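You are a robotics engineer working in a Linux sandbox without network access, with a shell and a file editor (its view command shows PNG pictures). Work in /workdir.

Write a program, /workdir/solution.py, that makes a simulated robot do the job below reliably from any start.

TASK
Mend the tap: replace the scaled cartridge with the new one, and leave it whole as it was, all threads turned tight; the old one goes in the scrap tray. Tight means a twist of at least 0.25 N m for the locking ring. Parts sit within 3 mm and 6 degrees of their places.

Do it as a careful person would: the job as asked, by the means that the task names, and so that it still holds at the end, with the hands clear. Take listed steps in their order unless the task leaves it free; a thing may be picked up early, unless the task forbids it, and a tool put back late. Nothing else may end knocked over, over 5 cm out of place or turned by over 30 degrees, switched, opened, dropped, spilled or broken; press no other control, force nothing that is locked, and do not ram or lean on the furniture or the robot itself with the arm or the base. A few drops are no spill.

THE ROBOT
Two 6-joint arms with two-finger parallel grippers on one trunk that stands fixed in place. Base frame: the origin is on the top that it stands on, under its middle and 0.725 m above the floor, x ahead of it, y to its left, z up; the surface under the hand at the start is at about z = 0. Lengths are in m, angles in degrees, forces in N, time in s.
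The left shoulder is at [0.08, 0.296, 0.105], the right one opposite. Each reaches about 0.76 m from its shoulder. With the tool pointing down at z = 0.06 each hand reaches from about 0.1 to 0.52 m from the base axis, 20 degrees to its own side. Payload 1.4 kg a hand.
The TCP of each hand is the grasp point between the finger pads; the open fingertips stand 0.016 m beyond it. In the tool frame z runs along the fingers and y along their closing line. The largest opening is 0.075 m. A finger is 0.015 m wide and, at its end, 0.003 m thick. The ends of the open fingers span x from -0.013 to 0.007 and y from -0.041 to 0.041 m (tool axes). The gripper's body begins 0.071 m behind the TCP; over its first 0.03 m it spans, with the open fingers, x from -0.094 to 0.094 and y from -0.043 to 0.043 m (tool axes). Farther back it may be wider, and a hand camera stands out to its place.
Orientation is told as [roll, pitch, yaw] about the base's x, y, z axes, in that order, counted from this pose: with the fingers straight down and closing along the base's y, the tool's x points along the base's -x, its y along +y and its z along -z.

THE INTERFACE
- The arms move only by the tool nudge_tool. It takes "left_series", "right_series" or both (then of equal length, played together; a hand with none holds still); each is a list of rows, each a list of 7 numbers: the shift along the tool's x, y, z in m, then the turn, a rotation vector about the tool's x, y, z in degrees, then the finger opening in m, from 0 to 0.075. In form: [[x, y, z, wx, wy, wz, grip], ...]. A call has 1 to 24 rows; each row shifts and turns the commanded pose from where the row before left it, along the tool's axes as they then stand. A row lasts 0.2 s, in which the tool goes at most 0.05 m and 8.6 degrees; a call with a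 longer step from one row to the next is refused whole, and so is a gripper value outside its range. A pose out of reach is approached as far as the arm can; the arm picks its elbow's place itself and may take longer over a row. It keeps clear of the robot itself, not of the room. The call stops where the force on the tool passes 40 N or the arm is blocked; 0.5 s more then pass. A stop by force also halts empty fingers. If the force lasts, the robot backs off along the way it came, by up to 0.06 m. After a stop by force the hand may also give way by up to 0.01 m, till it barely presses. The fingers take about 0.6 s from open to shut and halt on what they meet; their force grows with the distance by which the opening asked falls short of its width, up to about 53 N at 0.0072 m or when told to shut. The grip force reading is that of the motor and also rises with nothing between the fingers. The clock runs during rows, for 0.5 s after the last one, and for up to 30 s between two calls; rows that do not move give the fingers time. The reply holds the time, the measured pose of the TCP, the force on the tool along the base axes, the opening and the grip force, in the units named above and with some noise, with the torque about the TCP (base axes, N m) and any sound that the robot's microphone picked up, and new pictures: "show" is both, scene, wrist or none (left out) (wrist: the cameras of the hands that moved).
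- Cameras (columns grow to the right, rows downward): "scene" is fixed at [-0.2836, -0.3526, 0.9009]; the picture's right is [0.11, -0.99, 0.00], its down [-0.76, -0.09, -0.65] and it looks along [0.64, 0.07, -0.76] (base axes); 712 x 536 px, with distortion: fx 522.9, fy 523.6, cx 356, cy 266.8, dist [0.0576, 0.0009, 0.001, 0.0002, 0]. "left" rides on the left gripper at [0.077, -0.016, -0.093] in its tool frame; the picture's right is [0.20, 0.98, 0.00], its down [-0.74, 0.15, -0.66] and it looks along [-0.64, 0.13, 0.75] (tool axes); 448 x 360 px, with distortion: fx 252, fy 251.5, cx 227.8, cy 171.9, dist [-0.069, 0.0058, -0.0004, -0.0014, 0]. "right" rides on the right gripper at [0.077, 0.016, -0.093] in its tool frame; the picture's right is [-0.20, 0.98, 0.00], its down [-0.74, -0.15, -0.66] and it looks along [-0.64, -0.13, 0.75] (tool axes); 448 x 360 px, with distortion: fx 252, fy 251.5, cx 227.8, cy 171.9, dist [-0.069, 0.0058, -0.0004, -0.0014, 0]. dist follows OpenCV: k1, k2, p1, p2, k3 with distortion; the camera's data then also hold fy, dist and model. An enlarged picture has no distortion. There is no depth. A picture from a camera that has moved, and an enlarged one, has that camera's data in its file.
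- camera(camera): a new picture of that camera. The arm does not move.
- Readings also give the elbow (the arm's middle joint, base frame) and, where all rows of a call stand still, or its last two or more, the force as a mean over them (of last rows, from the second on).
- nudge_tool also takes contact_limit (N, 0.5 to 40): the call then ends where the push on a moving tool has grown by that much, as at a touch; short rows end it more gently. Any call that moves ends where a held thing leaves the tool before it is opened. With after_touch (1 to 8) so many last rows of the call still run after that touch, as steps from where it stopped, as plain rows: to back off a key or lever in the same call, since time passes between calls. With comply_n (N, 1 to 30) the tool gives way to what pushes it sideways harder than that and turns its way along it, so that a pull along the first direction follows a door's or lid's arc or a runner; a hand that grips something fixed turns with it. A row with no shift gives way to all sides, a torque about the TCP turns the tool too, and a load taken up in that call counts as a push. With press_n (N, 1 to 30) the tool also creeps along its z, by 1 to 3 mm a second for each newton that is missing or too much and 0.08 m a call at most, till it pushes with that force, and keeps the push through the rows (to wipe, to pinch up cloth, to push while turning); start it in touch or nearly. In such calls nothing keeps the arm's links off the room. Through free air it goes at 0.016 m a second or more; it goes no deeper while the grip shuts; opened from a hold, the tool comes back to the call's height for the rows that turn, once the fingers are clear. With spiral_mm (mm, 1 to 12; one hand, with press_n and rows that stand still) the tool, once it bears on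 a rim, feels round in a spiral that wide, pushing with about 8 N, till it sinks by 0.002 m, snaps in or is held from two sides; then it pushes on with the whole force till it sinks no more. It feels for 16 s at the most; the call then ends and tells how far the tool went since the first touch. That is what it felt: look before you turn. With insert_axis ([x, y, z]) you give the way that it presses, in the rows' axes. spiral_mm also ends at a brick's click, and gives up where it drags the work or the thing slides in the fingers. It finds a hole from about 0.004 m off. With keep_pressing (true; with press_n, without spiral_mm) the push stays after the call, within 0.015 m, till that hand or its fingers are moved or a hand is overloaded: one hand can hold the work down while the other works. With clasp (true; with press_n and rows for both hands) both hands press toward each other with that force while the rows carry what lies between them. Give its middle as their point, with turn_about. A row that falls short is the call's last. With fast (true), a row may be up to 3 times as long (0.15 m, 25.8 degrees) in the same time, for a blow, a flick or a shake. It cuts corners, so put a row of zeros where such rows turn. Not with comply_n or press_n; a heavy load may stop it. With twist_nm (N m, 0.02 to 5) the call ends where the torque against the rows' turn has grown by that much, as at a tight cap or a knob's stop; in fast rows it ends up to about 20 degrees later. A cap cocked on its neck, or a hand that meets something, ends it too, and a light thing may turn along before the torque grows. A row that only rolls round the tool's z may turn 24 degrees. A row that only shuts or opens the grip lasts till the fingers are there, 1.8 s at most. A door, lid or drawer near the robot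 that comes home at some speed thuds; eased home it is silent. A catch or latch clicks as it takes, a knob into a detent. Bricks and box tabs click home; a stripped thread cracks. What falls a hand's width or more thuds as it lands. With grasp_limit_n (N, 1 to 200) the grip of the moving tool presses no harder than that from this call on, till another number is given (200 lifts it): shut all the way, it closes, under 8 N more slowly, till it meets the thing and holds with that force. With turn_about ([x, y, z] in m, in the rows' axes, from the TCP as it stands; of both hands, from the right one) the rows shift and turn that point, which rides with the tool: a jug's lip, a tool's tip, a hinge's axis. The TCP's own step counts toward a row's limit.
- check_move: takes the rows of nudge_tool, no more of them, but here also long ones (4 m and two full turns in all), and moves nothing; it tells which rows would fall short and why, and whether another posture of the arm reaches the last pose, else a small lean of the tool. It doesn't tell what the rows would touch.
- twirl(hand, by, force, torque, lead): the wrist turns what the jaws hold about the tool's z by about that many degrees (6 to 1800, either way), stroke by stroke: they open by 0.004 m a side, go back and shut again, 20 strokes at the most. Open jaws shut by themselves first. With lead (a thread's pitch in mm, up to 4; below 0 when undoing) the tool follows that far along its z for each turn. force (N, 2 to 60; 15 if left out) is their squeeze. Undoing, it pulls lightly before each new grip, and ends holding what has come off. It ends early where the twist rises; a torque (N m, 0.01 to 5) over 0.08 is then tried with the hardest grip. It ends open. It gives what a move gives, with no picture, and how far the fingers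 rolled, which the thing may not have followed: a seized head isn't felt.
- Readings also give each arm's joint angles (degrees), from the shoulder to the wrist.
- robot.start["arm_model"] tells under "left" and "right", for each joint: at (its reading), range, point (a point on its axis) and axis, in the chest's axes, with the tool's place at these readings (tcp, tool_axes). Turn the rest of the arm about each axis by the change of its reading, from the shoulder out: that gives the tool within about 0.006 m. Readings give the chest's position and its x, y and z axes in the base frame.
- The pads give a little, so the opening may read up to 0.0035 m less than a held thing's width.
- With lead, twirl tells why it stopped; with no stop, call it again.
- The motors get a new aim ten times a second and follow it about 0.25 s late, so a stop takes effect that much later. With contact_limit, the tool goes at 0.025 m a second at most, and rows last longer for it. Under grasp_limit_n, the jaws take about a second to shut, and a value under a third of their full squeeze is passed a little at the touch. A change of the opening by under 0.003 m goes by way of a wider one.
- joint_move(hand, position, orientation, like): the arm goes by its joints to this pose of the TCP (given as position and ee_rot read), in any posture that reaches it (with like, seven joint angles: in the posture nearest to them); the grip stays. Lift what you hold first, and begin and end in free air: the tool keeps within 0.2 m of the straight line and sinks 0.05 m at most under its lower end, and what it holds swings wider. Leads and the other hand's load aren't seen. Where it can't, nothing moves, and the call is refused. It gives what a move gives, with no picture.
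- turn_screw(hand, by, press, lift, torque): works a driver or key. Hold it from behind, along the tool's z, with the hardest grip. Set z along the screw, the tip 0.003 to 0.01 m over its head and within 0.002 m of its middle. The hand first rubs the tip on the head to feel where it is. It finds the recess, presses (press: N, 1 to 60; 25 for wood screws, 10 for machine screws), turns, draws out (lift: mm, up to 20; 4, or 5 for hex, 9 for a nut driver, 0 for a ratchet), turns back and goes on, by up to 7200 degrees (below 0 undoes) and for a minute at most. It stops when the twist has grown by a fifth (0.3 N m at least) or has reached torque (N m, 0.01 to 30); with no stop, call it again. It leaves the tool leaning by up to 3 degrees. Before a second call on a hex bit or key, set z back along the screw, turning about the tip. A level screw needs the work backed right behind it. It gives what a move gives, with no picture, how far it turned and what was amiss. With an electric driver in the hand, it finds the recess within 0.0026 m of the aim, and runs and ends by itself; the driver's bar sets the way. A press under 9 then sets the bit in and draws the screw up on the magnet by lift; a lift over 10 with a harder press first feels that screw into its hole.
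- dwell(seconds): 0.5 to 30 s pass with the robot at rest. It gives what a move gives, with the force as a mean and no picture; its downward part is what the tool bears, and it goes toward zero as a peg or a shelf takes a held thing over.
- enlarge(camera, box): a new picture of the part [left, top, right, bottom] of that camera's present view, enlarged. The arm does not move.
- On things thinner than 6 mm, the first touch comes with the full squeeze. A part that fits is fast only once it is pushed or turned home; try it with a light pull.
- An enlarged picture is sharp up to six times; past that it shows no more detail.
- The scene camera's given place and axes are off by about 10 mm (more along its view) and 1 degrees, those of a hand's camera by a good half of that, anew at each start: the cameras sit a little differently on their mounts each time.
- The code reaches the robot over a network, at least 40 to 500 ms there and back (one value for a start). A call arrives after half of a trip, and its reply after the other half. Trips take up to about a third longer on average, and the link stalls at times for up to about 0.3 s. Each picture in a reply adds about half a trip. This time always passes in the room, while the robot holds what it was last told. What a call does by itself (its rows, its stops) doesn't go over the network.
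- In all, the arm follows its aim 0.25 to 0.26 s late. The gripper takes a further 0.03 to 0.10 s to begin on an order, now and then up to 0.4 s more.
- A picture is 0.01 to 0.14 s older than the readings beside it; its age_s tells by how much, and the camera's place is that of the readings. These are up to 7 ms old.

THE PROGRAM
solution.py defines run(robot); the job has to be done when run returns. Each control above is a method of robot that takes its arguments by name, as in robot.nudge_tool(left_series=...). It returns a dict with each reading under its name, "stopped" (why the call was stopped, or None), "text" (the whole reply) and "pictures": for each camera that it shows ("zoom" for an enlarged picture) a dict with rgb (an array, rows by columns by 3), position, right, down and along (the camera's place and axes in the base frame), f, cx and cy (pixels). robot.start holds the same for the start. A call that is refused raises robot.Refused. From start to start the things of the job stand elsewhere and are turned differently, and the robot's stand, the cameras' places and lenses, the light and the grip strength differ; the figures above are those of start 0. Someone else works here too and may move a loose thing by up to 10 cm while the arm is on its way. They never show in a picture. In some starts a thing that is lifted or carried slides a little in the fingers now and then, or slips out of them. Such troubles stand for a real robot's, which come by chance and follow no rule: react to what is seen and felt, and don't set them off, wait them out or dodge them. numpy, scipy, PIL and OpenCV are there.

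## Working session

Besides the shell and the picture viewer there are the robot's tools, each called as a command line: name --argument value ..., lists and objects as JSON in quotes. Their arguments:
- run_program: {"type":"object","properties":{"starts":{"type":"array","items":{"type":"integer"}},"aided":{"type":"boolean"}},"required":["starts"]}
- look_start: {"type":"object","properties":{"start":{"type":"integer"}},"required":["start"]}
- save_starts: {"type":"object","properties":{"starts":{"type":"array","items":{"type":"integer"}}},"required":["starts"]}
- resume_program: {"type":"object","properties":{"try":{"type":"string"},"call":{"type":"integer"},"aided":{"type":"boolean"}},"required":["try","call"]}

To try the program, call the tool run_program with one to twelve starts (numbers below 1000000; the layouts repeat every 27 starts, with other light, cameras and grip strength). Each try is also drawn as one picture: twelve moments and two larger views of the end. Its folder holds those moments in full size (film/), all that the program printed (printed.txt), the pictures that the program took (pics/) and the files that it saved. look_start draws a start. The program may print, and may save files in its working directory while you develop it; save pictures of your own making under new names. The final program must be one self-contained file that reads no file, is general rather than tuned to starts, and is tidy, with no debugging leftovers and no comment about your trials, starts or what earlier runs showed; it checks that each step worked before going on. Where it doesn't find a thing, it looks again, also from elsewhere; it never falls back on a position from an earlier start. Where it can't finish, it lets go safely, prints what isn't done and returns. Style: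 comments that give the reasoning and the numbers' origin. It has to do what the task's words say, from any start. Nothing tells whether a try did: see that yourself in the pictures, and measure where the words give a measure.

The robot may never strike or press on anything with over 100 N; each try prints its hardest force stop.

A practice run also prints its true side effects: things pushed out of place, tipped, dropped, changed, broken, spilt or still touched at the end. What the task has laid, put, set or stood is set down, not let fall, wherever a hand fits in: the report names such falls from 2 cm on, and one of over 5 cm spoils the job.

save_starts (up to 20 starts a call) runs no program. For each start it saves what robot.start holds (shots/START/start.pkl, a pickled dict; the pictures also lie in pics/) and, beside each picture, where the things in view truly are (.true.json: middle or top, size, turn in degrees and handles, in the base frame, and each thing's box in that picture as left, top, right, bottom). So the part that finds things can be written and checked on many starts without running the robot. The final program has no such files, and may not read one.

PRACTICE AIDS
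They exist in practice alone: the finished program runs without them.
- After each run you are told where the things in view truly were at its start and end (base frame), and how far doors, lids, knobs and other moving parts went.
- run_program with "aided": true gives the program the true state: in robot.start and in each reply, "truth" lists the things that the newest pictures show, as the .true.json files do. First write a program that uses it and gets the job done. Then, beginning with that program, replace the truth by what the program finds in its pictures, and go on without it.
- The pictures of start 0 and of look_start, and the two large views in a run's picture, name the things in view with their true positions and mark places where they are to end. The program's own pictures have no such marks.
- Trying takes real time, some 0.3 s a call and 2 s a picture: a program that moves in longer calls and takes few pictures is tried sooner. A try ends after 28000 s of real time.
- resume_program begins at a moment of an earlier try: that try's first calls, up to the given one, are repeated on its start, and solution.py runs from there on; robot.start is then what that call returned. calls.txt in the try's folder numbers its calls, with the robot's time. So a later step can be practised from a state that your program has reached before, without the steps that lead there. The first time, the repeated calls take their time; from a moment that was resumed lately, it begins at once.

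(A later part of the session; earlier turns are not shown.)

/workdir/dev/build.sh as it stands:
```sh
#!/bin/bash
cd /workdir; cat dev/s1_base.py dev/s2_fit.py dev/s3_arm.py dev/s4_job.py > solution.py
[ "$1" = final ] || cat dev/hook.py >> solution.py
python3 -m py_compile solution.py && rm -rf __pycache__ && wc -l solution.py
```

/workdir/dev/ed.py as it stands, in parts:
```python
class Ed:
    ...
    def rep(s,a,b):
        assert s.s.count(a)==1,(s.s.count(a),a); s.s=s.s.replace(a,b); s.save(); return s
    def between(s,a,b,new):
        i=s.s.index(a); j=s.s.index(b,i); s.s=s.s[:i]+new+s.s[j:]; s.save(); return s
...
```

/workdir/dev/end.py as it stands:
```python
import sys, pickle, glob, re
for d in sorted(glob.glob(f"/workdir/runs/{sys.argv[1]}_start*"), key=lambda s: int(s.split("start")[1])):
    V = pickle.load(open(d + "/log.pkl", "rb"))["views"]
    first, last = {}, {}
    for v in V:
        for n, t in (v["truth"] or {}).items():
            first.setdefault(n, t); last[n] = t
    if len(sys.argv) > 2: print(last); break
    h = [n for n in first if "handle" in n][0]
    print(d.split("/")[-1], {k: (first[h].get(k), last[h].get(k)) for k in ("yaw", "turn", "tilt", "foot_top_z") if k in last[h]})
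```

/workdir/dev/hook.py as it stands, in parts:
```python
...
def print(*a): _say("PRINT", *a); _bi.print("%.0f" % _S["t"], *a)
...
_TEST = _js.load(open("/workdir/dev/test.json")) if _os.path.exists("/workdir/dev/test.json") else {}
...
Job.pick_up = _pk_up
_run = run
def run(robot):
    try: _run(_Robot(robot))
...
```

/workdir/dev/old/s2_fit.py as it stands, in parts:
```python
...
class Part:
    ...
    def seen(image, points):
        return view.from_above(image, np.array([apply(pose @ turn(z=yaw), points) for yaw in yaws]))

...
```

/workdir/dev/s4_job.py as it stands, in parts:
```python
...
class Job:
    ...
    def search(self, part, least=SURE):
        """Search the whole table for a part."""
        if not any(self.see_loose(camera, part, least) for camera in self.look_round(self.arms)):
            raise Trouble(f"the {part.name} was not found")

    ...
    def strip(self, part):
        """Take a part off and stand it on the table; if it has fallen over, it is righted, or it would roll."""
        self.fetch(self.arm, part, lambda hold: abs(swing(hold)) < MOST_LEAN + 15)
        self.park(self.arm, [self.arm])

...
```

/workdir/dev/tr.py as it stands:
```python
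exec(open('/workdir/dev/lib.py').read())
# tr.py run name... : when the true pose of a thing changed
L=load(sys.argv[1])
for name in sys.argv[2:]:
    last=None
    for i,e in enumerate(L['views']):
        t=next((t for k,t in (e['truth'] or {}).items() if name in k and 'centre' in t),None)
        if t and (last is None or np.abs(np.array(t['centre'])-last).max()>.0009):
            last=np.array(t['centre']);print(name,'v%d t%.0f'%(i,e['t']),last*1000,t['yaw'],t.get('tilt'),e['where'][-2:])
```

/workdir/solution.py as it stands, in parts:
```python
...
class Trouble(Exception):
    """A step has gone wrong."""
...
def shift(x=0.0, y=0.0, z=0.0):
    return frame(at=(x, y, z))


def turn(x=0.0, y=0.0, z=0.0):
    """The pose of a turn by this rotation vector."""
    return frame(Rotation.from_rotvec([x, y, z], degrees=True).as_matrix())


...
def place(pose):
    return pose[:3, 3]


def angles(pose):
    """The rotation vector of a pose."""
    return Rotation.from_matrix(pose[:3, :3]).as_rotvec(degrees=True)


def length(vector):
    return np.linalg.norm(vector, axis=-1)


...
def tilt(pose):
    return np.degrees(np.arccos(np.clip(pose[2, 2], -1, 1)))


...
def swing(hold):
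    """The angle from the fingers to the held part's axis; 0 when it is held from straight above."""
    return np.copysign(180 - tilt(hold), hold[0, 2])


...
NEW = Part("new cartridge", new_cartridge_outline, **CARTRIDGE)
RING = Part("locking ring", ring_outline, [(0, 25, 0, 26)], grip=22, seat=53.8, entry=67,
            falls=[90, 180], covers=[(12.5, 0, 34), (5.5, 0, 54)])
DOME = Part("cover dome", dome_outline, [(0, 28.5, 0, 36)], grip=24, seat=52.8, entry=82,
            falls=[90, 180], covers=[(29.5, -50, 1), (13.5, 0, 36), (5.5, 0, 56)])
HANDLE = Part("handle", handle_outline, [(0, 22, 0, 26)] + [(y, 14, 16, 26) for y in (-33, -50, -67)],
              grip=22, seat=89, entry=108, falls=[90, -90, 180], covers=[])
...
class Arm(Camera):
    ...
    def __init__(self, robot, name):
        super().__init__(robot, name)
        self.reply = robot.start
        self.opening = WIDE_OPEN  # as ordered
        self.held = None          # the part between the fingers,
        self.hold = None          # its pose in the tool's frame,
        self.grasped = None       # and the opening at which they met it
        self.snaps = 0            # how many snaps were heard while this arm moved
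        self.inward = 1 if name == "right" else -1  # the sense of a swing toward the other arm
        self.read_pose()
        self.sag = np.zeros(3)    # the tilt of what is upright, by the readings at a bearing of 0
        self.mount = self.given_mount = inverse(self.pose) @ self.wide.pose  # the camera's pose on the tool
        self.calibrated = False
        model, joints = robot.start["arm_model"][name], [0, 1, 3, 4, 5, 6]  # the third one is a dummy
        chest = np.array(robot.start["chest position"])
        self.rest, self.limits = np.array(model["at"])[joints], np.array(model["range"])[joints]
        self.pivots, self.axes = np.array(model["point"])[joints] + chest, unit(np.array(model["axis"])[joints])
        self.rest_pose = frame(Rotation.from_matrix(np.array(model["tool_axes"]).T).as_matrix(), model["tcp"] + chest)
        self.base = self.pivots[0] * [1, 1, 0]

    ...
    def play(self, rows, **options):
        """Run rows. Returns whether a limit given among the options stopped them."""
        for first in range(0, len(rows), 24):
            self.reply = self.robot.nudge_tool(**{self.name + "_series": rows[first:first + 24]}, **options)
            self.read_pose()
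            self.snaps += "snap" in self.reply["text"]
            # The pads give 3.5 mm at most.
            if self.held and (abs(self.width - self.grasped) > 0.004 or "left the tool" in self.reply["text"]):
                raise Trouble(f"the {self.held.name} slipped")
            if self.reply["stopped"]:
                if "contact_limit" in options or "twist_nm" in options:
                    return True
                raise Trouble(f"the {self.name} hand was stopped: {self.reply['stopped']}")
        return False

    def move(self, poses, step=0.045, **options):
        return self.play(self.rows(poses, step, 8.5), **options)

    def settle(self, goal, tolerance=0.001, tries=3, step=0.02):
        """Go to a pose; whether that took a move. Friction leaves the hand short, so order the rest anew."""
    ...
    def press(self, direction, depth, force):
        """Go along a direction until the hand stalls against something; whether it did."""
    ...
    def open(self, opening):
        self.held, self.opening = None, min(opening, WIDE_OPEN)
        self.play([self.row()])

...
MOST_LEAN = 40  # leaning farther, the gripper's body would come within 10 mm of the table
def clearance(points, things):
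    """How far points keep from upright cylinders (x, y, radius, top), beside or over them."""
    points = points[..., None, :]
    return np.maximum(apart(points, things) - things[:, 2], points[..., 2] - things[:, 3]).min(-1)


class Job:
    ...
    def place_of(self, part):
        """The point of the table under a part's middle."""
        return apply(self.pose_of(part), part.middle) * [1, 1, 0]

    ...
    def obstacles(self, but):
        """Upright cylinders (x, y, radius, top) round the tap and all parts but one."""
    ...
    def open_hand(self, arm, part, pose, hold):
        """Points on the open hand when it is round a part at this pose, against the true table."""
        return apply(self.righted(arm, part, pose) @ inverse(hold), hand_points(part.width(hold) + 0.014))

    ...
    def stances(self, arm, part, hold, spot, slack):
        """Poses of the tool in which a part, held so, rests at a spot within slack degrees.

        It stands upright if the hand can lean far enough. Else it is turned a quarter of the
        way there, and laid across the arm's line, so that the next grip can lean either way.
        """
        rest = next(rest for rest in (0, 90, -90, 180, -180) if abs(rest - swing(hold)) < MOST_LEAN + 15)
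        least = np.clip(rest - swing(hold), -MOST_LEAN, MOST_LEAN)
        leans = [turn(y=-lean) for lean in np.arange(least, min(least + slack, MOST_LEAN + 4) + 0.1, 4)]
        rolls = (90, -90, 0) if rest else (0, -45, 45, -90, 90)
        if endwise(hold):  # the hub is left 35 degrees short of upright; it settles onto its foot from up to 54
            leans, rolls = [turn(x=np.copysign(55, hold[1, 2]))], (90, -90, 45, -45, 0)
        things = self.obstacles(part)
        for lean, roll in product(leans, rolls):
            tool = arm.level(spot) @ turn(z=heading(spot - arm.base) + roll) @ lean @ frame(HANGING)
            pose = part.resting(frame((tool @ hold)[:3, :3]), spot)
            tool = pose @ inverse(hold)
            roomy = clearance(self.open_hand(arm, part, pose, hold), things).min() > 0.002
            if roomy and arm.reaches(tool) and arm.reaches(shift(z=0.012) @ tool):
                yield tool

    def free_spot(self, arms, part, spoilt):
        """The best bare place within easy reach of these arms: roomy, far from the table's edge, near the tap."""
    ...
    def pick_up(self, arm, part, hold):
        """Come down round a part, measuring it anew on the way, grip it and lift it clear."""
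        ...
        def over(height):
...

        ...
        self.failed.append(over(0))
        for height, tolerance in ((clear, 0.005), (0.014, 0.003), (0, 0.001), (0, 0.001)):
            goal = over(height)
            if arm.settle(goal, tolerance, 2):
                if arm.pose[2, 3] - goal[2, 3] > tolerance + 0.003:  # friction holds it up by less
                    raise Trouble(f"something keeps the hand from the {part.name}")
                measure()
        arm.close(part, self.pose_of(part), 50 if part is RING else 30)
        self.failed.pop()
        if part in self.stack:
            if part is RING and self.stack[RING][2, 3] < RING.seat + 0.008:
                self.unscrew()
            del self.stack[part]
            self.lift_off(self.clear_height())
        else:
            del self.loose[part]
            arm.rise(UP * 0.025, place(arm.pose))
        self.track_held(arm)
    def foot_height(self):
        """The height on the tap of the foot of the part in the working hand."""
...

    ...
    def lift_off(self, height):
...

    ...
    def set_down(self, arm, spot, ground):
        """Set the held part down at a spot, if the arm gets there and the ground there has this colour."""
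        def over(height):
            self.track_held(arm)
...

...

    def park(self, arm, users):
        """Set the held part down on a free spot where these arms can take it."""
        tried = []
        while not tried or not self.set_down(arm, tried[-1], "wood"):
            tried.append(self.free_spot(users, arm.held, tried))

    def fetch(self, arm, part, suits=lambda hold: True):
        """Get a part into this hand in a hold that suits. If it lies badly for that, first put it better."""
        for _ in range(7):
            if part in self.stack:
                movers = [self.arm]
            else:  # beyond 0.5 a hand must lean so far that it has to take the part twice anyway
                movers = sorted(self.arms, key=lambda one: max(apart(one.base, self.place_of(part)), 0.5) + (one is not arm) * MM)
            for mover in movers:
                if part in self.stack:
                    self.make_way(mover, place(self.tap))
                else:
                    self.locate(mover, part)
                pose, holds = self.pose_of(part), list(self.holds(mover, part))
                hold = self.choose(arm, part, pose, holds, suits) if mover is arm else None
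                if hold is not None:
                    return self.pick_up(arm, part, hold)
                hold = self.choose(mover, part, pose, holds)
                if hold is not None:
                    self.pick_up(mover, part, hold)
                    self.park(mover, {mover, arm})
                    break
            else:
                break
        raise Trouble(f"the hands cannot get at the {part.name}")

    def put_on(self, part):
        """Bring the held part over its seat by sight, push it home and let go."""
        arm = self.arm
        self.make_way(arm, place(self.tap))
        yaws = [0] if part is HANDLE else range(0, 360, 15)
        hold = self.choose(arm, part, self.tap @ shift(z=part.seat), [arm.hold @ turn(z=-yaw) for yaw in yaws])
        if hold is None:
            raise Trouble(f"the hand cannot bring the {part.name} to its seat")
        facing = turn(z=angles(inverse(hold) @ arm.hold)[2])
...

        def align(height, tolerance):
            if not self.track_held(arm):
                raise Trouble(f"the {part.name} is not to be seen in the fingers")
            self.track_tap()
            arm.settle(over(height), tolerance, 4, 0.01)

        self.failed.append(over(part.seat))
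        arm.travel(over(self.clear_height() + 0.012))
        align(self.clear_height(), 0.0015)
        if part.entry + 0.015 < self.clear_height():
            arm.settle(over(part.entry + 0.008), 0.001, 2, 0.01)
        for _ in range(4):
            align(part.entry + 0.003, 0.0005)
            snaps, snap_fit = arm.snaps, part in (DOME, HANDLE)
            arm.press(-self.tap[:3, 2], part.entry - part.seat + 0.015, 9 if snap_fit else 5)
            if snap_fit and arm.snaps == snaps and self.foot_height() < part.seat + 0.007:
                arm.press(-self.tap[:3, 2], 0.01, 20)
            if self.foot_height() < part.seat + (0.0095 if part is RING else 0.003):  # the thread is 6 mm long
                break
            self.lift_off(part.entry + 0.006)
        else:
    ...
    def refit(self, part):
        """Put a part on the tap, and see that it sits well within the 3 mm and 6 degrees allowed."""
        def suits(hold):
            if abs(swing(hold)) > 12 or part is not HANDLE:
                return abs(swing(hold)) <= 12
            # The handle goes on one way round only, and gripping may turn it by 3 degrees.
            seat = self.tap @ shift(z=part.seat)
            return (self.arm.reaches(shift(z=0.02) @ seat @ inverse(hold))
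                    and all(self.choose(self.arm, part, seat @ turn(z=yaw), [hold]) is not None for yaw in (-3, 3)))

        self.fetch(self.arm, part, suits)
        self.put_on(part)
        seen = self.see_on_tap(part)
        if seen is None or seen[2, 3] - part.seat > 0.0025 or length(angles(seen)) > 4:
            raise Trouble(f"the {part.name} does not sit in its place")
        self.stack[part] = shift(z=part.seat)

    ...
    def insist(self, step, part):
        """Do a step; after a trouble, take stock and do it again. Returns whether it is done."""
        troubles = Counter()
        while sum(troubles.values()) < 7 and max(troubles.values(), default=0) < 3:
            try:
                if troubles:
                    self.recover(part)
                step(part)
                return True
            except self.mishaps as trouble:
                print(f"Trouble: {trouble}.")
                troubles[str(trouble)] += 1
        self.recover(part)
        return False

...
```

```bash
cd /workdir; mkdir -p dev/old18; cp dev/s*.py dev/hook.py dev/old18/; cat > /tmp/e.py <<'E'
exec(open("/workdir/dev/ed.py").read())
a = Ed("s3_arm")
a.rep('''        self.snaps = 0            # how many snaps were heard while this arm moved
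''', '''        self.snapped = False      # whether a snap fit was heard to take, and not to pop off again
''')
a.rep('''            self.snaps += "snap" in self.reply["text"]
''', '''            self.snapped = (self.snapped or "snap" in self.reply["text"]) and "pop" not in self.reply["text"]
''')
j = Ed("s4_job")
j.between('''        for _ in range(4):
            align(part.entry + 0.003, 0.0005)''', '''        self.failed.pop()
        self.stack[part] = shift(z=self.foot_height() if''', '''        # A part that has swung about the pads is misjudged by up to 4 mm along the tool's x, so feel for the seat there.
        for aside in (0, 0, 0.002, -0.002, 0.004, -0.004):
            align(part.entry + 0.003, 0.0005, aside)
            if part in (DOME, HANDLE):
                seated = self.snap_home(part)
            else:
                arm.press(-self.tap[:3, 2], part.entry - part.seat + 0.015, 5)
                seated = self.foot_height() < part.seat + (0.0095 if part is RING else 0.003)  # the thread is 6 mm long
            if seated:
                break
            self.lift_off(part.entry + 0.006)
        else:
            raise Trouble(f"the {part.name} does not go onto its seat")
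''')
j.rep('''        def align(height, tolerance):''', '''        def align(height, tolerance, aside=0.0):''')
j.rep('''arm.settle(over(height), tolerance, 4, 0.01)''', '''arm.settle(over(height) @ shift(x=aside), tolerance, 4, 0.01)''')
j.rep('''    def put_on(self, part):''', '''    def snap_home(self, part):
        """Push the held part down in steps until it snaps or sticks; whether it snapped. A light push stays on it.

        A snap fit holds only 4 N, and a stop by force can leave the arm pulling that hard. So the push
        is judged by how far the order leads the hand: 0.8 N a millimetre, after 3 mm for friction.
        """
        arm, down, step, lead = self.arm, -self.tap[:3, 2], 0.006, 0.0
        arm.snapped = False
        while not arm.snapped:
            rise, before = self.foot_height() - part.seat, place(arm.pose)
            if lead > (0.011 if rise > 0.007 else 0.024) or rise < -0.006:  # below the seat, the fingers slide on it
                break
            arm.move([shift(*down * step) @ arm.pose], step / 2)
            lead += step - (place(arm.pose) - before) @ down
        arm.move([shift(*down * (0.005 - lead)) @ arm.pose])
        return arm.snapped

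    def put_on(self, part):''')
j.rep('''        if seen is None or seen[2, 3] - part.seat > 0.0025 or length(angles(seen)) > 4:
''', '''        if part in (DOME, HANDLE):  # the snap tells more than a picture of chrome does, but for the lever's bearing
            seated = self.arm.snapped and (seen is None or abs(angles(seen)[2]) < 4)
        else:
            seated = seen is not None and seen[2, 3] - part.seat < 0.0025 and tilt(seen) < 4
        if not seated:
''')
j.rep('''        while sum(troubles.values()) < 7 and max(troubles.values(), default=0) < 3:''', '''        while sum(troubles.values()) < 12 and max(troubles.values(), default=0) < 5:''')
j.rep('''        things = self.obstacles(part)
        for lean, roll in product(leans, rolls):''', '''        things, grips = self.obstacles(part), [hold]
        if rest and part in (NEW, RING, DOME):  # the grip that will turn it further needs room too
            grips.append(turn(y=swing(hold) - rest + np.copysign(MOST_LEAN, rest)) @ hold)
        for lean, roll in product(leans, rolls):''')
j.rep('''            roomy = clearance(self.open_hand(arm, part, pose, hold), things).min() > 0.002
''', '''            roomy = all(clearance(self.open_hand(arm, part, pose, grip), things).min() > 0.002 for grip in grips)
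''')
j.rep('''    def park(self, arm, users):
        """Set the held part down on a free spot where these arms can take it."""
        tried = []
        while not tried or not self.set_down(arm, tried[-1], "wood"):
            tried.append(self.free_spot(users, arm.held, tried))
''', '''    def park(self, arm, users, spoilt=()):
        """Set the held part down on a free spot where these arms can take it."""
        spots = [*spoilt, self.free_spot(users, arm.held, spoilt)]
        while not self.set_down(arm, spots[-1], "wood"):
            spots.append(self.free_spot(users, arm.held, spots))
''')
j.rep('''        for _ in range(7):
            if part in self.stack:
                movers''', '''        left = []  # the places from which it was moved
        for _ in range(7):
            if part in self.stack:
                movers''')
j.rep('''                    self.pick_up(mover, part, hold)
                    self.park(mover, {mover, arm})
''', '''                    left.append(self.place_of(part))
                    self.pick_up(mover, part, hold)
                    # Two moves right any part; if it takes more, the places are to blame.
                    self.park(mover, {mover, arm}, left if len(left) > 2 else ())
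''')
E
cat dev/ed.py; python3 /tmp/e.py; dev/build.sh; grep -n "snaps" solution.py; sed -n '/def put_on/,/the locking ring$/p' solution.py
```

```text
class Ed:
    def __init__(s,f): s.f='/workdir/dev/'+f+'.py'; s.s=open(s.f).read()
    def rep(s,a,b):
        assert s.s.count(a)==1,(s.s.count(a),a); s.s=s.s.replace(a,b); s.save(); return s
    def between(s,a,b,new):
        i=s.s.index(a); j=s.s.index(b,i); s.s=s.s[:i]+new+s.s[j:]; s.save(); return s
    def save(s): open(s.f,'w').write(s.s)
1870 solution.py
1511:        """Push the held part down in steps until it snaps or sticks; whether it snapped. A light push stays on it.
    def put_on(self, part):
        """Bring the held part over its seat by sight, push it home and let go."""
        arm = self.arm
        self.make_way(arm, place(self.tap))
        yaws = [0] if part is HANDLE else range(0, 360, 15)
        hold = self.choose(arm, part, self.tap @ shift(z=part.seat), [arm.hold @ turn(z=-yaw) for yaw in yaws])
        if hold is None:
            raise Trouble(f"the hand cannot bring the {part.name} to its seat")
        facing = turn(z=angles(inverse(hold) @ arm.hold)[2])

        def over(height):
            foot = self.tap @ shift(z=height) @ facing
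            return arm.leaned(foot @ inverse(arm.hold), place(foot))

        def align(height, tolerance, aside=0.0):
            if not self.track_held(arm):
                raise Trouble(f"the {part.name} is not to be seen in the fingers")
            self.track_tap()
            arm.settle(over(height) @ shift(x=aside), tolerance, 4, 0.01)

        self.failed.append(over(part.seat))
        arm.travel(over(self.clear_height() + 0.012))
        align(self.clear_height(), 0.0015)
        if part.entry + 0.015 < self.clear_height():
            arm.settle(over(part.entry + 0.008), 0.001, 2, 0.01)
        # A part that has swung about the pads is misjudged by up to 4 mm along the tool's x, so feel for the seat there.
        for aside in (0, 0, 0.002, -0.002, 0.004, -0.004):
            align(part.entry + 0.003, 0.0005, aside)
            if part in (DOME, HANDLE):
                seated = self.snap_home(part)
            else:
                arm.press(-self.tap[:3, 2], part.entry - part.seat + 0.015, 5)
                seated = self.foot_height() < part.seat + (0.0095 if part is RING else 0.003)  # the thread is 6 mm long
            if seated:
                break
            self.lift_off(part.entry + 0.006)
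        else:
            raise Trouble(f"the {part.name} does not go onto its seat")
        self.failed.pop()
        self.stack[part] = shift(z=self.foot_height() if part is RING else part.seat)
        if part is RING:
            self.screw_down()
        self.let_go(arm)

    # ---- the locking ring
```

```bash
cd /workdir; python3 - <<'E'
s=open("dev/hook.py").read()
s=s.replace('''_run = run
''','''if _TEST.get("cycle"):
    _ini0 = Job.__init__
    def _ini1(self, robot):
        _ini0(self, robot); self.undone = [(self.strip, HANDLE), (self.strip, DOME), (self.refit, DOME), (self.refit, HANDLE)] * _TEST["cycle"]
    Job.__init__ = _ini1
_run = run
''')
open("dev/hook.py","w").write(s)
E
echo '{"cycle": 4}' > dev/test.json; dev/build.sh
```

```text
1875 solution.py
```

run_program --starts '[135,136,137,140,143,145,147,149,151,153,155,158]' --aided true

```text
start 135: the program ran to its end; ended at 677 s after 599 calls; force stops 0; side effects: none; picture: runs/019_start135/film.png
truly, at the start (base frame, m): new cartridge middle [0.151, 0.062, 0.033], turned -75.0 degrees; cover dome middle [0.301, -0.124, 0.07], turned -45.0 degrees; tap handle middle [0.281, -0.144, 0.103], turned -45.0 degrees; scrap tray top [0.433, -0.524, 0.004], turned -76.0 degrees; scrap tray middle [0.433, -0.524, 0.011], turned -76.0 degrees; leaflet middle [0.557, 0.132, 0.133], turned -34.0 degrees
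truly, at the end (base frame, m): new cartridge middle [0.151, 0.062, 0.033], turned -75.0 degrees; cover dome middle [0.301, -0.124, 0.07], turned -79.0 degrees; tap handle middle [0.281, -0.144, 0.103], turned -45.0 degrees; scrap tray top [0.433, -0.524, 0.004], turned -76.0 degrees; leaflet middle [0.557, 0.132, 0.133], turned -34.0 degrees; scrap tray middle [0.433, -0.524, 0.011], turned -76.0 degrees
677 The tap is mended.

start 136: the program ran to its end; ended at 764 s after 639 calls; force stops 0; side effects: none; picture: runs/019_start136/film.png
truly, at the start (base frame, m): new cartridge middle [0.366, -0.091, 0.033], turned 138.0 degrees; cover dome middle [0.265, -0.159, 0.07], turned -45.0 degrees; tap handle middle [0.245, -0.179, 0.103], turned -45.0 degrees; scrap tray top [0.46, -0.586, 0.004], turned -23.0 degrees; scrap tray middle [0.46, -0.586, 0.011], turned -23.0 degrees; leaflet middle [0.584, 0.014, 0.133], turned -41.0 degrees
truly, at the end (base frame, m): new cartridge middle [0.366, -0.091, 0.033], turned 138.0 degrees; cover dome middle [0.265, -0.159, 0.07], turned 19.0 degrees; tap handle middle [0.245, -0.179, 0.103], turned -45.0 degrees; scrap tray top [0.46, -0.586, 0.004], turned -23.0 degrees; leaflet middle [0.584, 0.014, 0.133], turned -41.0 degrees; scrap tray middle [0.46, -0.586, 0.011], turned -23.0 degrees
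45 Trouble: the handle slipped.
140 Trouble: the cover dome is not where it was.
428 Trouble: the handle slipped.
764 The tap is mended.

start 137: the program ran to its end; ended at 581 s after 547 calls; force stops 0; side effects: none; picture: runs/019_start137/film.png
truly, at the start (base frame, m): new cartridge middle [0.382, 0.277, 0.033], turned -86.0 degrees; cover dome middle [0.275, -0.15, 0.07], turned -90.0 degrees; tap handle middle [0.247, -0.15, 0.103], turned -90.0 degrees; scrap tray top [0.076, -0.554, 0.004], turned -135.0 degrees; leaflet middle [0.654, -0.263, 0.133], turned -80.0 degrees; scrap tray middle [0.076, -0.554, 0.011], turned -135.0 degrees
truly, at the end (base frame, m): new cartridge middle [0.382, 0.277, 0.033], turned -86.0 degrees; cover dome middle [0.275, -0.15, 0.07], turned -75.0 degrees; tap handle middle [0.247, -0.15, 0.103], turned -90.0 degrees; scrap tray top [0.076, -0.554, 0.004], turned -135.0 degrees; scrap tray middle [0.076, -0.554, 0.011], turned -135.0 degrees; leaflet middle [0.654, -0.263, 0.133], turned -80.0 degrees
581 The tap is mended.

start 140: the program ran to its end; ended at 665 s after 598 calls; force stops 0; side effects: none; picture: runs/019_start140/film.png
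truly, at the start (base frame, m): cover dome middle [0.301, -0.124, 0.07], turned -45.0 degrees; tap handle middle [0.281, -0.144, 0.103], turned -45.0 degrees; scrap tray top [0.387, -0.565, 0.004], turned -48.0 degrees; scrap tray middle [0.387, -0.565, 0.011], turned -48.0 degrees; leaflet middle [0.552, 0.031, 0.133], turned -49.0 degrees
truly, at the end (base frame, m): cover dome middle [0.301, -0.124, 0.07], turned -21.0 degrees; tap handle middle [0.281, -0.143, 0.103], turned -45.0 degrees; scrap tray top [0.387, -0.565, 0.004], turned -48.0 degrees; leaflet middle [0.552, 0.031, 0.133], turned -49.0 degrees; scrap tray middle [0.387, -0.565, 0.011], turned -48.0 degrees
454 Trouble: the handle is not where it was.
665 The tap is mended.

start 143: the program ran to its end; ended at 924 s after 683 calls; force stops 0; side effects: none; picture: runs/019_start143/film.png
truly, at the start (base frame, m): new cartridge middle [0.178, -0.032, 0.033], turned 139.0 degrees; cover dome middle [0.301, -0.124, 0.07], turned -45.0 degrees; tap handle middle [0.281, -0.144, 0.103], turned -45.0 degrees; scrap tray top [0.473, -0.542, 0.004], turned -96.0 degrees; scrap tray middle [0.473, -0.542, 0.011], turned -96.0 degrees; leaflet middle [0.567, 0.166, 0.133], turned -51.0 degrees
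truly, at the end (base frame, m): new cartridge middle [0.178, -0.032, 0.033], turned 139.0 degrees; cover dome middle [0.301, -0.124, 0.07], turned -17.0 degrees; tap handle middle [0.281, -0.144, 0.103], turned -45.0 degrees; scrap tray top [0.473, -0.542, 0.004], turned -96.0 degrees; leaflet middle [0.567, 0.166, 0.133], turned -51.0 degrees; scrap tray middle [0.473, -0.542, 0.011], turned -96.0 degrees
176 Trouble: the handle is not where it was.
403 Trouble: the hand cannot bring the handle to its seat.
788 Trouble: the cover dome slipped.
924 The tap is mended.

start 145: the program ran to its end; ended at 615 s after 615 calls; force stops 0; side effects: none; picture: runs/019_start145/film.png
truly, at the start (base frame, m): new cartridge middle [0.148, 0.094, 0.033], turned -110.0 degrees; cover dome middle [0.275, 0.15, 0.07], turned -90.0 degrees; tap handle middle [0.247, 0.15, 0.103], turned -90.0 degrees; scrap tray top [0.229, -0.287, 0.004], turned -64.0 degrees; scrap tray middle [0.229, -0.287, 0.011], turned -64.0 degrees; leaflet middle [0.614, 0.039, 0.133], turned -100.0 degrees
truly, at the end (base frame, m): new cartridge middle [0.148, 0.094, 0.033], turned -110.0 degrees; cover dome middle [0.275, 0.15, 0.07], turned -96.0 degrees; tap handle middle [0.247, 0.15, 0.103], turned -90.0 degrees; scaled cartridge middle [0.275, 0.15, 0.075], turned -90.0 degrees; scrap tray top [0.229, -0.287, 0.004], turned -64.0 degrees; scrap tray middle [0.229, -0.287, 0.011], turned -64.0 degrees; leaflet middle [0.614, 0.039, 0.133], turned -100.0 degrees
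615 The tap is mended.

start 147: the program ran to its end; ended at 5446 s after 1746 calls; force stops 0; side effects: none; picture: runs/019_start147/film.png
truly, at the start (base frame, m): new cartridge middle [0.137, 0.023, 0.033], turned -75.0 degrees; cover dome middle [0.124, 0.159, 0.07], turned 45.0 degrees; tap handle middle [0.144, 0.139, 0.103], turned 45.0 degrees; scrap tray top [0.561, 0.315, 0.004], turned 72.0 degrees; scrap tray middle [0.561, 0.315, 0.011], turned 72.0 degrees
truly, at the end (base frame, m): new cartridge middle [0.137, 0.023, 0.033], turned -75.0 degrees; cover dome middle [0.124, 0.159, 0.07], turned 44.0 degrees; tap handle middle [0.143, 0.139, 0.103], turned 45.0 degrees; scrap tray top [0.561, 0.315, 0.004], turned 72.0 degrees; leaflet middle [-0.059, 0.487, 0.133], turned 29.0 degrees; scrap tray middle [0.561, 0.315, 0.011], turned 72.0 degrees
57 Trouble: the handle slipped.
471 Trouble: something keeps the hand from the handle.
567 Trouble: the handle slipped.
1590 Trouble: the hands cannot get at the handle.
3316 Trouble: the hands cannot get at the handle.
4059 Trouble: the hands cannot get at the handle.
4960 Trouble: the handle slipped.
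solution.py:1767: UserWarning: Gimbal lock detected. Setting third angle to zero since it is not possible to uniquely determine all angles.
  if isinstance(x, (list, tuple)): return "(" + ",".join(_show(i) for i in x[:4]) + ")"
5375 Trouble: something keeps the hand from the handle.
5446 The tap is mended.

start 149: the program ran to its end; ended at 672 s after 579 calls; force stops 0; side effects: none; picture: runs/019_start149/film.png
truly, at the start (base frame, m): new cartridge middle [0.214, 0.045, 0.033], turned -168.0 degrees; cover dome middle [0.265, -0.088, 0.07], turned -45.0 degrees; tap handle middle [0.245, -0.108, 0.103], turned -45.0 degrees; scrap tray top [0.483, -0.479, 0.004], turned -83.0 degrees; scrap tray middle [0.483, -0.479, 0.011], turned -83.0 degrees; leaflet middle [0.477, 0.116, 0.133], turned -48.0 degrees
truly, at the end (base frame, m): new cartridge middle [0.214, 0.045, 0.033], turned -168.0 degrees; cover dome middle [0.265, -0.088, 0.07], turned -55.0 degrees; tap handle middle [0.245, -0.108, 0.103], turned -45.0 degrees; scrap tray top [0.483, -0.479, 0.004], turned -83.0 degrees; leaflet middle [0.477, 0.116, 0.133], turned -48.0 degrees; scrap tray middle [0.483, -0.479, 0.011], turned -83.0 degrees
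672 The tap is mended.

start 151: the program ran to its end; ended at 844 s after 580 calls; force stops 0; side effects: none; picture: runs/019_start151/film.png
truly, at the start (base frame, m): new cartridge middle [0.092, 0.04, 0.033], turned 117.0 degrees; cover dome middle [0.23, -0.194, 0.07], turned -45.0 degrees; tap handle middle [0.21, -0.214, 0.103], turned -45.0 degrees; scrap tray top [0.372, -0.45, 0.004], turned -74.0 degrees; scrap tray middle [0.372, -0.45, 0.011], turned -74.0 degrees; leaflet middle [0.372, 0.071, 0.133], turned -42.0 degrees
truly, at the end (base frame, m): new cartridge middle [0.092, 0.04, 0.033], turned 117.0 degrees; cover dome middle [0.23, -0.194, 0.07], turned -23.0 degrees; tap handle middle [0.21, -0.214, 0.103], turned -45.0 degrees; scrap tray top [0.372, -0.45, 0.004], turned -74.0 degrees; leaflet middle [0.372, 0.071, 0.133], turned -42.0 degrees; scrap tray middle [0.372, -0.45, 0.011], turned -74.0 degrees
844 The tap is mended.

start 153: the program ran to its end; ended at 728 s after 586 calls; force stops 0; side effects: none; picture: runs/019_start153/film.png
truly, at the start (base frame, m): new cartridge middle [0.362, 0.307, 0.033], turned 7.0 degrees; cover dome middle [0.275, -0.05, 0.07], turned -90.0 degrees; tap handle middle [0.247, -0.05, 0.103], turned -90.0 degrees; scrap tray top [0.215, -0.495, 0.004], turned -123.0 degrees; scrap tray middle [0.215, -0.495, 0.011], turned -123.0 degrees; leaflet middle [0.59, 0.041, 0.133], turned -91.0 degrees
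truly, at the end (base frame, m): new cartridge middle [0.362, 0.307, 0.033], turned 7.0 degrees; cover dome middle [0.275, -0.05, 0.07], turned -106.0 degrees; tap handle middle [0.247, -0.05, 0.103], turned -89.0 degrees; scrap tray top [0.215, -0.495, 0.004], turned -123.0 degrees; scrap tray middle [0.215, -0.495, 0.011], turned -123.0 degrees; leaflet middle [0.59, 0.041, 0.133], turned -91.0 degrees
728 The tap is mended.

start 155: the program ran to its end; ended at 859 s after 612 calls; force stops 0; side effects: none; picture: runs/019_start155/film.png
truly, at the start (base frame, m): new cartridge middle [0.363, -0.13, 0.033], turned -149.0 degrees; cover dome middle [0.225, -0.2, 0.07], turned -90.0 degrees; tap handle middle [0.197, -0.2, 0.103], turned -90.0 degrees; scrap tray top [0.092, -0.515, 0.004], turned -87.0 degrees; leaflet middle [0.539, -0.13, 0.133], turned -92.0 degrees; scrap tray middle [0.092, -0.515, 0.011], turned -87.0 degrees
truly, at the end (base frame, m): new cartridge middle [0.363, -0.13, 0.033], turned -149.0 degrees; cover dome middle [0.225, -0.2, 0.07], turned -71.0 degrees; tap handle middle [0.197, -0.2, 0.103], turned -90.0 degrees; scrap tray middle [0.092, -0.515, 0.011], turned -87.0 degrees; leaflet middle [0.539, -0.13, 0.133], turned -92.0 degrees
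368 Trouble: the handle is not where it was.
859 The tap is mended.

start 158: the program ran to its end; ended at 649 s after 569 calls; force stops 0; side effects: none; picture: runs/019_start158/film.png
truly, at the start (base frame, m): new cartridge middle [0.131, 0.118, 0.033], turned 161.0 degrees; cover dome middle [0.265, -0.159, 0.07], turned -45.0 degrees; tap handle middle [0.245, -0.179, 0.103], turned -45.0 degrees; scrap tray top [0.275, -0.548, 0.004], turned -69.0 degrees; scrap tray middle [0.275, -0.548, 0.011], turned -69.0 degrees; leaflet middle [0.522, 0.06, 0.133], turned -65.0 degrees
truly, at the end (base frame, m): new cartridge middle [0.131, 0.118, 0.033], turned 161.0 degrees; cover dome middle [0.265, -0.159, 0.07], turned -63.0 degrees; tap handle middle [0.245, -0.179, 0.103], turned -45.0 degrees; scrap tray top [0.275, -0.548, 0.004], turned -69.0 degrees; scrap tray middle [0.275, -0.548, 0.011], turned -69.0 degrees; leaflet middle [0.522, 0.06, 0.133], turned -65.0 degrees
649 The tap is mended.
```

```bash
cd /workdir; cat > dev/snap.py <<'E'
import sys, glob, re
for d in sorted(glob.glob(f"/workdir/runs/{sys.argv[1]}_start*"), key=lambda s: int(s.split("start")[1])):
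    out, on = [], False
    for l in open(d + "/log.txt"):
        if "PUT_ON" in l: on = True; out.append(" " + l.split("PUT_ON ")[1][0].upper() + ":")
        elif re.search("STRIP|REFIT|SCRAP|WITHDRAW|RECOVER", l): on = False
        elif on:
            if "SNAP_HOME" in l or "PRESS" in l: out.append("p")
            m = re.search(r"F=\[.*?, .*?, (.*?)\].*heard: ([a-z, ]+)", l)
            if m: out.append("(%s %.0f)" % (m[2].strip()[:9], float(m[1])))
            if "PRINT" in l: out.append("!")
    print(d.split("start")[1], "".join(out).replace("snap ", ""))
E
python3 dev/snap.py 019; python3 dev/end.py 019
```

```text
135  C:p(6) H:p(4) C:p(7) H:p(8) C:pp(2) H:p(7) C:pp(4) H:p(5)
136  C:p(3) H:p(9) C:p(7) H:p(6) C:p(7) H:p(1) C:p(4) H:p(7)
137  C:p(6) H:p(6) C:p(10) H:p(-1) C:pp(1) H:p(6) C:p(6) H:p(4)
140  C:p(4) H:p(4) C:p(3) H:p(1) C:p(2) H:p(3) C:p(5) H:p(6)
143  C:p(3) H:p(6) C:p(11) H:! H:p(7) C:pp(-0) H:p(6) C:(thud stop -1)! C:p(6) H:p(7)
145  C:p(6) H:p(8) C:pp(4) H:p(5) C:pp(8) H:p(5) C:pp(8) H:p(6)
147  C:p(4) H:pp(8) C:p(7) H:p(4) C:p(1) H:p(1) C:p(2) H:p(9)
149  C:p(3) H:p(4) C:p(1) H:p(5) C:p(4) H:p(8) C:p(2) H:p(5)
151  C:p(8) H:p(5) C:p(4) H:pp(5) C:p(6) H:p(8) C:p(5) H:p(8)
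153  C:p(3) H:p(2) C:pp(8) H:p(2) C:p(5) H:p(4) C:p(6) H:p(2)
155  C:pp(3) H:p(9) C:p(11) H:p(1) C:pp(5) H:p(6) C:pp(6) H:p(7)
158  C:p(6) H:p(7) C:p(4) H:p(6) C:p(6) H:p(4) C:p(1) H:p(-0)
019_start135 {'yaw': (-45.0, -45.0), 'tilt': (0, 0), 'foot_top_z': ([0.089, 0.116], [0.089, 0.116])}
019_start136 {'yaw': (-45.0, -45.0), 'tilt': (0, 0), 'foot_top_z': ([0.089, 0.116], [0.089, 0.116])}
019_start137 {'yaw': (-90.0, -90.0), 'tilt': (0, 0), 'foot_top_z': ([0.089, 0.116], [0.089, 0.116])}
019_start140 {'yaw': (-45.0, -45.0), 'tilt': (0, 0), 'foot_top_z': ([0.089, 0.116], [0.089, 0.116])}
019_start143 {'yaw': (-45.0, -45.0), 'tilt': (0, 0), 'foot_top_z': ([0.089, 0.116], [0.089, 0.116])}
019_start145 {'yaw': (-90.0, -90.0), 'tilt': (0, 0), 'foot_top_z': ([0.089, 0.116], [0.089, 0.116])}
019_start147 {'yaw': (45.0, 45.0), 'tilt': (0, 0), 'foot_top_z': ([0.089, 0.116], [0.089, 0.116])}
019_start149 {'yaw': (-45.0, -45.0), 'tilt': (0, 0), 'foot_top_z': ([0.089, 0.116], [0.089, 0.116])}
019_start151 {'yaw': (-45.0, -45.0), 'tilt': (0, 0), 'foot_top_z': ([0.089, 0.116], [0.089, 0.116])}
019_start153 {'yaw': (-90.0, -89.0), 'tilt': (0, 0), 'foot_top_z': ([0.089, 0.116], [0.089, 0.116])}
019_start155 {'yaw': (-90.0, -90.0), 'tilt': (0, 0), 'foot_top_z': ([0.089, 0.116], [0.089, 0.116])}
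019_start158 {'yaw': (-45.0, -45.0), 'tilt': (0, 0), 'foot_top_z': ([0.089, 0.116], [0.089, 0.116])}
```

```bash
cd /workdir; cat > dev/fl.sh <<'E'
#!/bin/bash
# fl.sh run t0 t1 : flow of main steps
awk -v a=$2 -v b=$3 '$1+0>=a && $1+0<=b' runs/$1/log.txt | grep -E "PRINT|PICK_UP|SET_DOWN|PUT_ON|RECOVER|STRIP|REFIT|SCRAP|SEARCH|LOCATE|CHOOSE|heard" | sed -E 's/ +/ /g; s/<\[.*//; s/#[0-9]+ .*heard: ([a-z]+).*/\1/; s/(cover|locking|cartridge|wood)//g; s/right/R/; s/left/L/; s/PICK_UP/P/; s/SET_DOWN/S/; s/LOCATE/Lo/; s/CHOOSE/c/; s/ 0\.\]/]/; s/\. / /g; s/^ ?([0-9]+)\.[0-9]/\1/; s/ handle//; s/ +/ /g' | cut -c1-70 | awk '{printf "%s| ", $0} END {print ""}' | fold -w 230
E
chmod +x dev/fl.sh; dev/fl.sh 019_start147 440 1700; python3 dev/tr.py 019_start147 "tap handle" | head -60 | cut -c1-200
```

```text
440 REFIT| 440 Lo L| 445 c L | 445 c L | 445 c L | 445 P L | 470 PRINT Trouble: something keeps the hand from the.| 470 RECOVER| 474 REFIT| 474 Lo L| 477 c L | 477 c L | 477 c L | 477 P L | 511 PUT_ON| 511 c L | 533 snap| 537 STRI
P| 537 c L | 537 P L | 562 pop| 562 S L [305 185.] | 567 thud| 567 PRINT Trouble: the slipped.| 567 RECOVER| 575 STRIP| 575 Lo L| 586 SEARCH 0.33| 1272 SEARCH 0.33| 1529 c L | 1529 c L | 1529 Lo R| 1590 c R | 1590 PRINT Trouble: t
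he hands cannot get at the.| 1590 RECOVER| 1590 STRIP| 1590 Lo L| 1606 SEARCH 0.33| 
tap handle v0 t0 [144. 139. 103.] 45.0 0 ['find_tap']
tap handle v14 t48 [144. 137. 127.] 45.0 0 ['pick_up', 'track_held']
tap handle v15 t54 [344. 159.  48.] 154.0 68 ['park', 'set_down']
tap handle v16 t54 [388. 175.  13.] 89.0 3 ['set_down', 'track_held']
tap handle v25 t101 [388. 176.  40.] 88.0 0 ['pick_up', 'track_held']
tap handle v26 t105 [331. 176. 167.] 79.0 13 ['park', 'set_down']
tap handle v27 t105 [331. 176. 166.] 79.0 13 ['set_down', 'track_held']
tap handle v28 t108 [330. 173.  44.] 80.0 2 ['set_down', 'track_held']
tap handle v29 t124 [330. 173.  13.] 80.0 0 ['pick_up', 'track_tap']
tap handle v57 t252 [330. 173.  34.] 79.0 1 ['pick_up', 'track_held']
tap handle v58 t258 [140. 139. 143.] 42.0 2 ['put_on', 'track_held']
tap handle v60 t263 [141. 144. 134.] 45.0 4 ['put_on', 'track_held']
tap handle v62 t280 [142. 141. 132.] 45.0 2 ['put_on', 'track_held']
tap handle v64 t300 [144. 139. 103.] 45.0 0 ['see_on_tap', 'track_tap']
tap handle v68 t319 [145. 137. 128.] 45.0 1 ['pick_up', 'track_held']
tap handle v69 t325 [327. 175. 166.] 81.0 13 ['park', 'set_down']
tap handle v71 t328 [335. 172.  45.] 82.0 2 ['set_down', 'track_held']
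tap handle v72 t344 [330. 175.  13.] 82.0 0 ['pick_up', 'track_tap']
tap handle v106 t511 [328. 177.  34.] 80.0 1 ['pick_up', 'track_held']
tap handle v107 t517 [144. 137. 143.] 45.0 1 ['put_on', 'track_held']
tap handle v109 t522 [144. 140. 130.] 45.0 0 ['put_on', 'track_held']
tap handle v111 t538 [144. 139. 103.] 45.0 0 ['see_on_tap', 'track_tap']
tap handle v116 t562 [145. 137. 129.] 45.0 0 ['pick_up', 'track_held']
tap handle v117 t575 [134. 291.  13.] 131.0 180 ['recover', 'hover']
tap handle v743 t4807 [135. 291.  35.] 131.0 179 ['pick_up', 'track_held']
tap handle v744 t4814 [280. 183. 142.] 76.0 150 ['park', 'set_down']
tap handle v746 t4818 [282. 184.  34.] 77.0 178 ['set_down', 'track_held']
tap handle v747 t4832 [274. 187.  13.] 77.0 180 ['pick_up', 'track_tap']
tap handle v772 t4973 [275. 185.  13.] 77.0 180 ['recover', 'hover']
tap handle v780 t5013 [273. 184.  37.] 77.0 179 ['pick_up', 'track_held']
tap handle v781 t5024 [325. 168. 171.] -104.0 140 ['park', 'set_down']
tap handle v783 t5028 [329. 162.  52.] -105.0 103 ['set_down', 'track_held']
tap handle v784 t5043 [330. 166.  18.] 162.0 90 ['locate', 'hover']
tap handle v799 t5123 [328. 166.  43.] 161.0 90 ['pick_up', 'track_held']
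tap handle v800 t5130 [308. 149. 162.] 26.0 53 ['park', 'set_down']
tap handle v802 t5135 [327. 167.  41.] 60.0 36 ['set_down', 'track_held']
tap handle v803 t5151 [313. 158.  13.] 59.0 0 ['locate', 'hover']
tap handle v810 t5182 [313. 158.  38.] 59.0 0 ['pick_up', 'track_held']
tap handle v811 t5187 [144. 143. 143.] 45.0 9 ['put_on', 'track_held']
tap handle v813 t5191 [144. 140. 133.] 45.0 6 ['put_on', 'track_held']
tap handle v815 t5208 [144. 139. 103.] 45.0 0 ['see_on_tap', 'track_tap']
tap handle v819 t5226 [143. 138. 127.] 45.0 0 ['pick_up', 'track_held']
tap handle v820 t5231 [326. 175. 166.] 80.0 12 ['park', 'set_down']
tap handle v822 t5235 [335. 172.  45.] 80.0 1 ['set_down', 'track_held']
tap handle v823 t5251 [332. 174.  13.] 81.0 0 ['pick_up', 'track_tap']
tap handle v857 t5413 [331. 174.  33.] 81.0 1 ['pick_up', 'track_held']
tap handle v858 t5419 [144. 139. 143.] 44.0 1 ['put_on', 'track_held']
tap handle v859 t5419 [144. 139. 144.] 44.0 1 ['put_on', 'track_tap']
tap handle v860 t5424 [142. 140. 130.] 44.0 1 ['put_on', 'track_held']
tap handle v862 t5441 [143. 139. 103.] 45.0 0 ['see_on_tap', 'track_tap']
```

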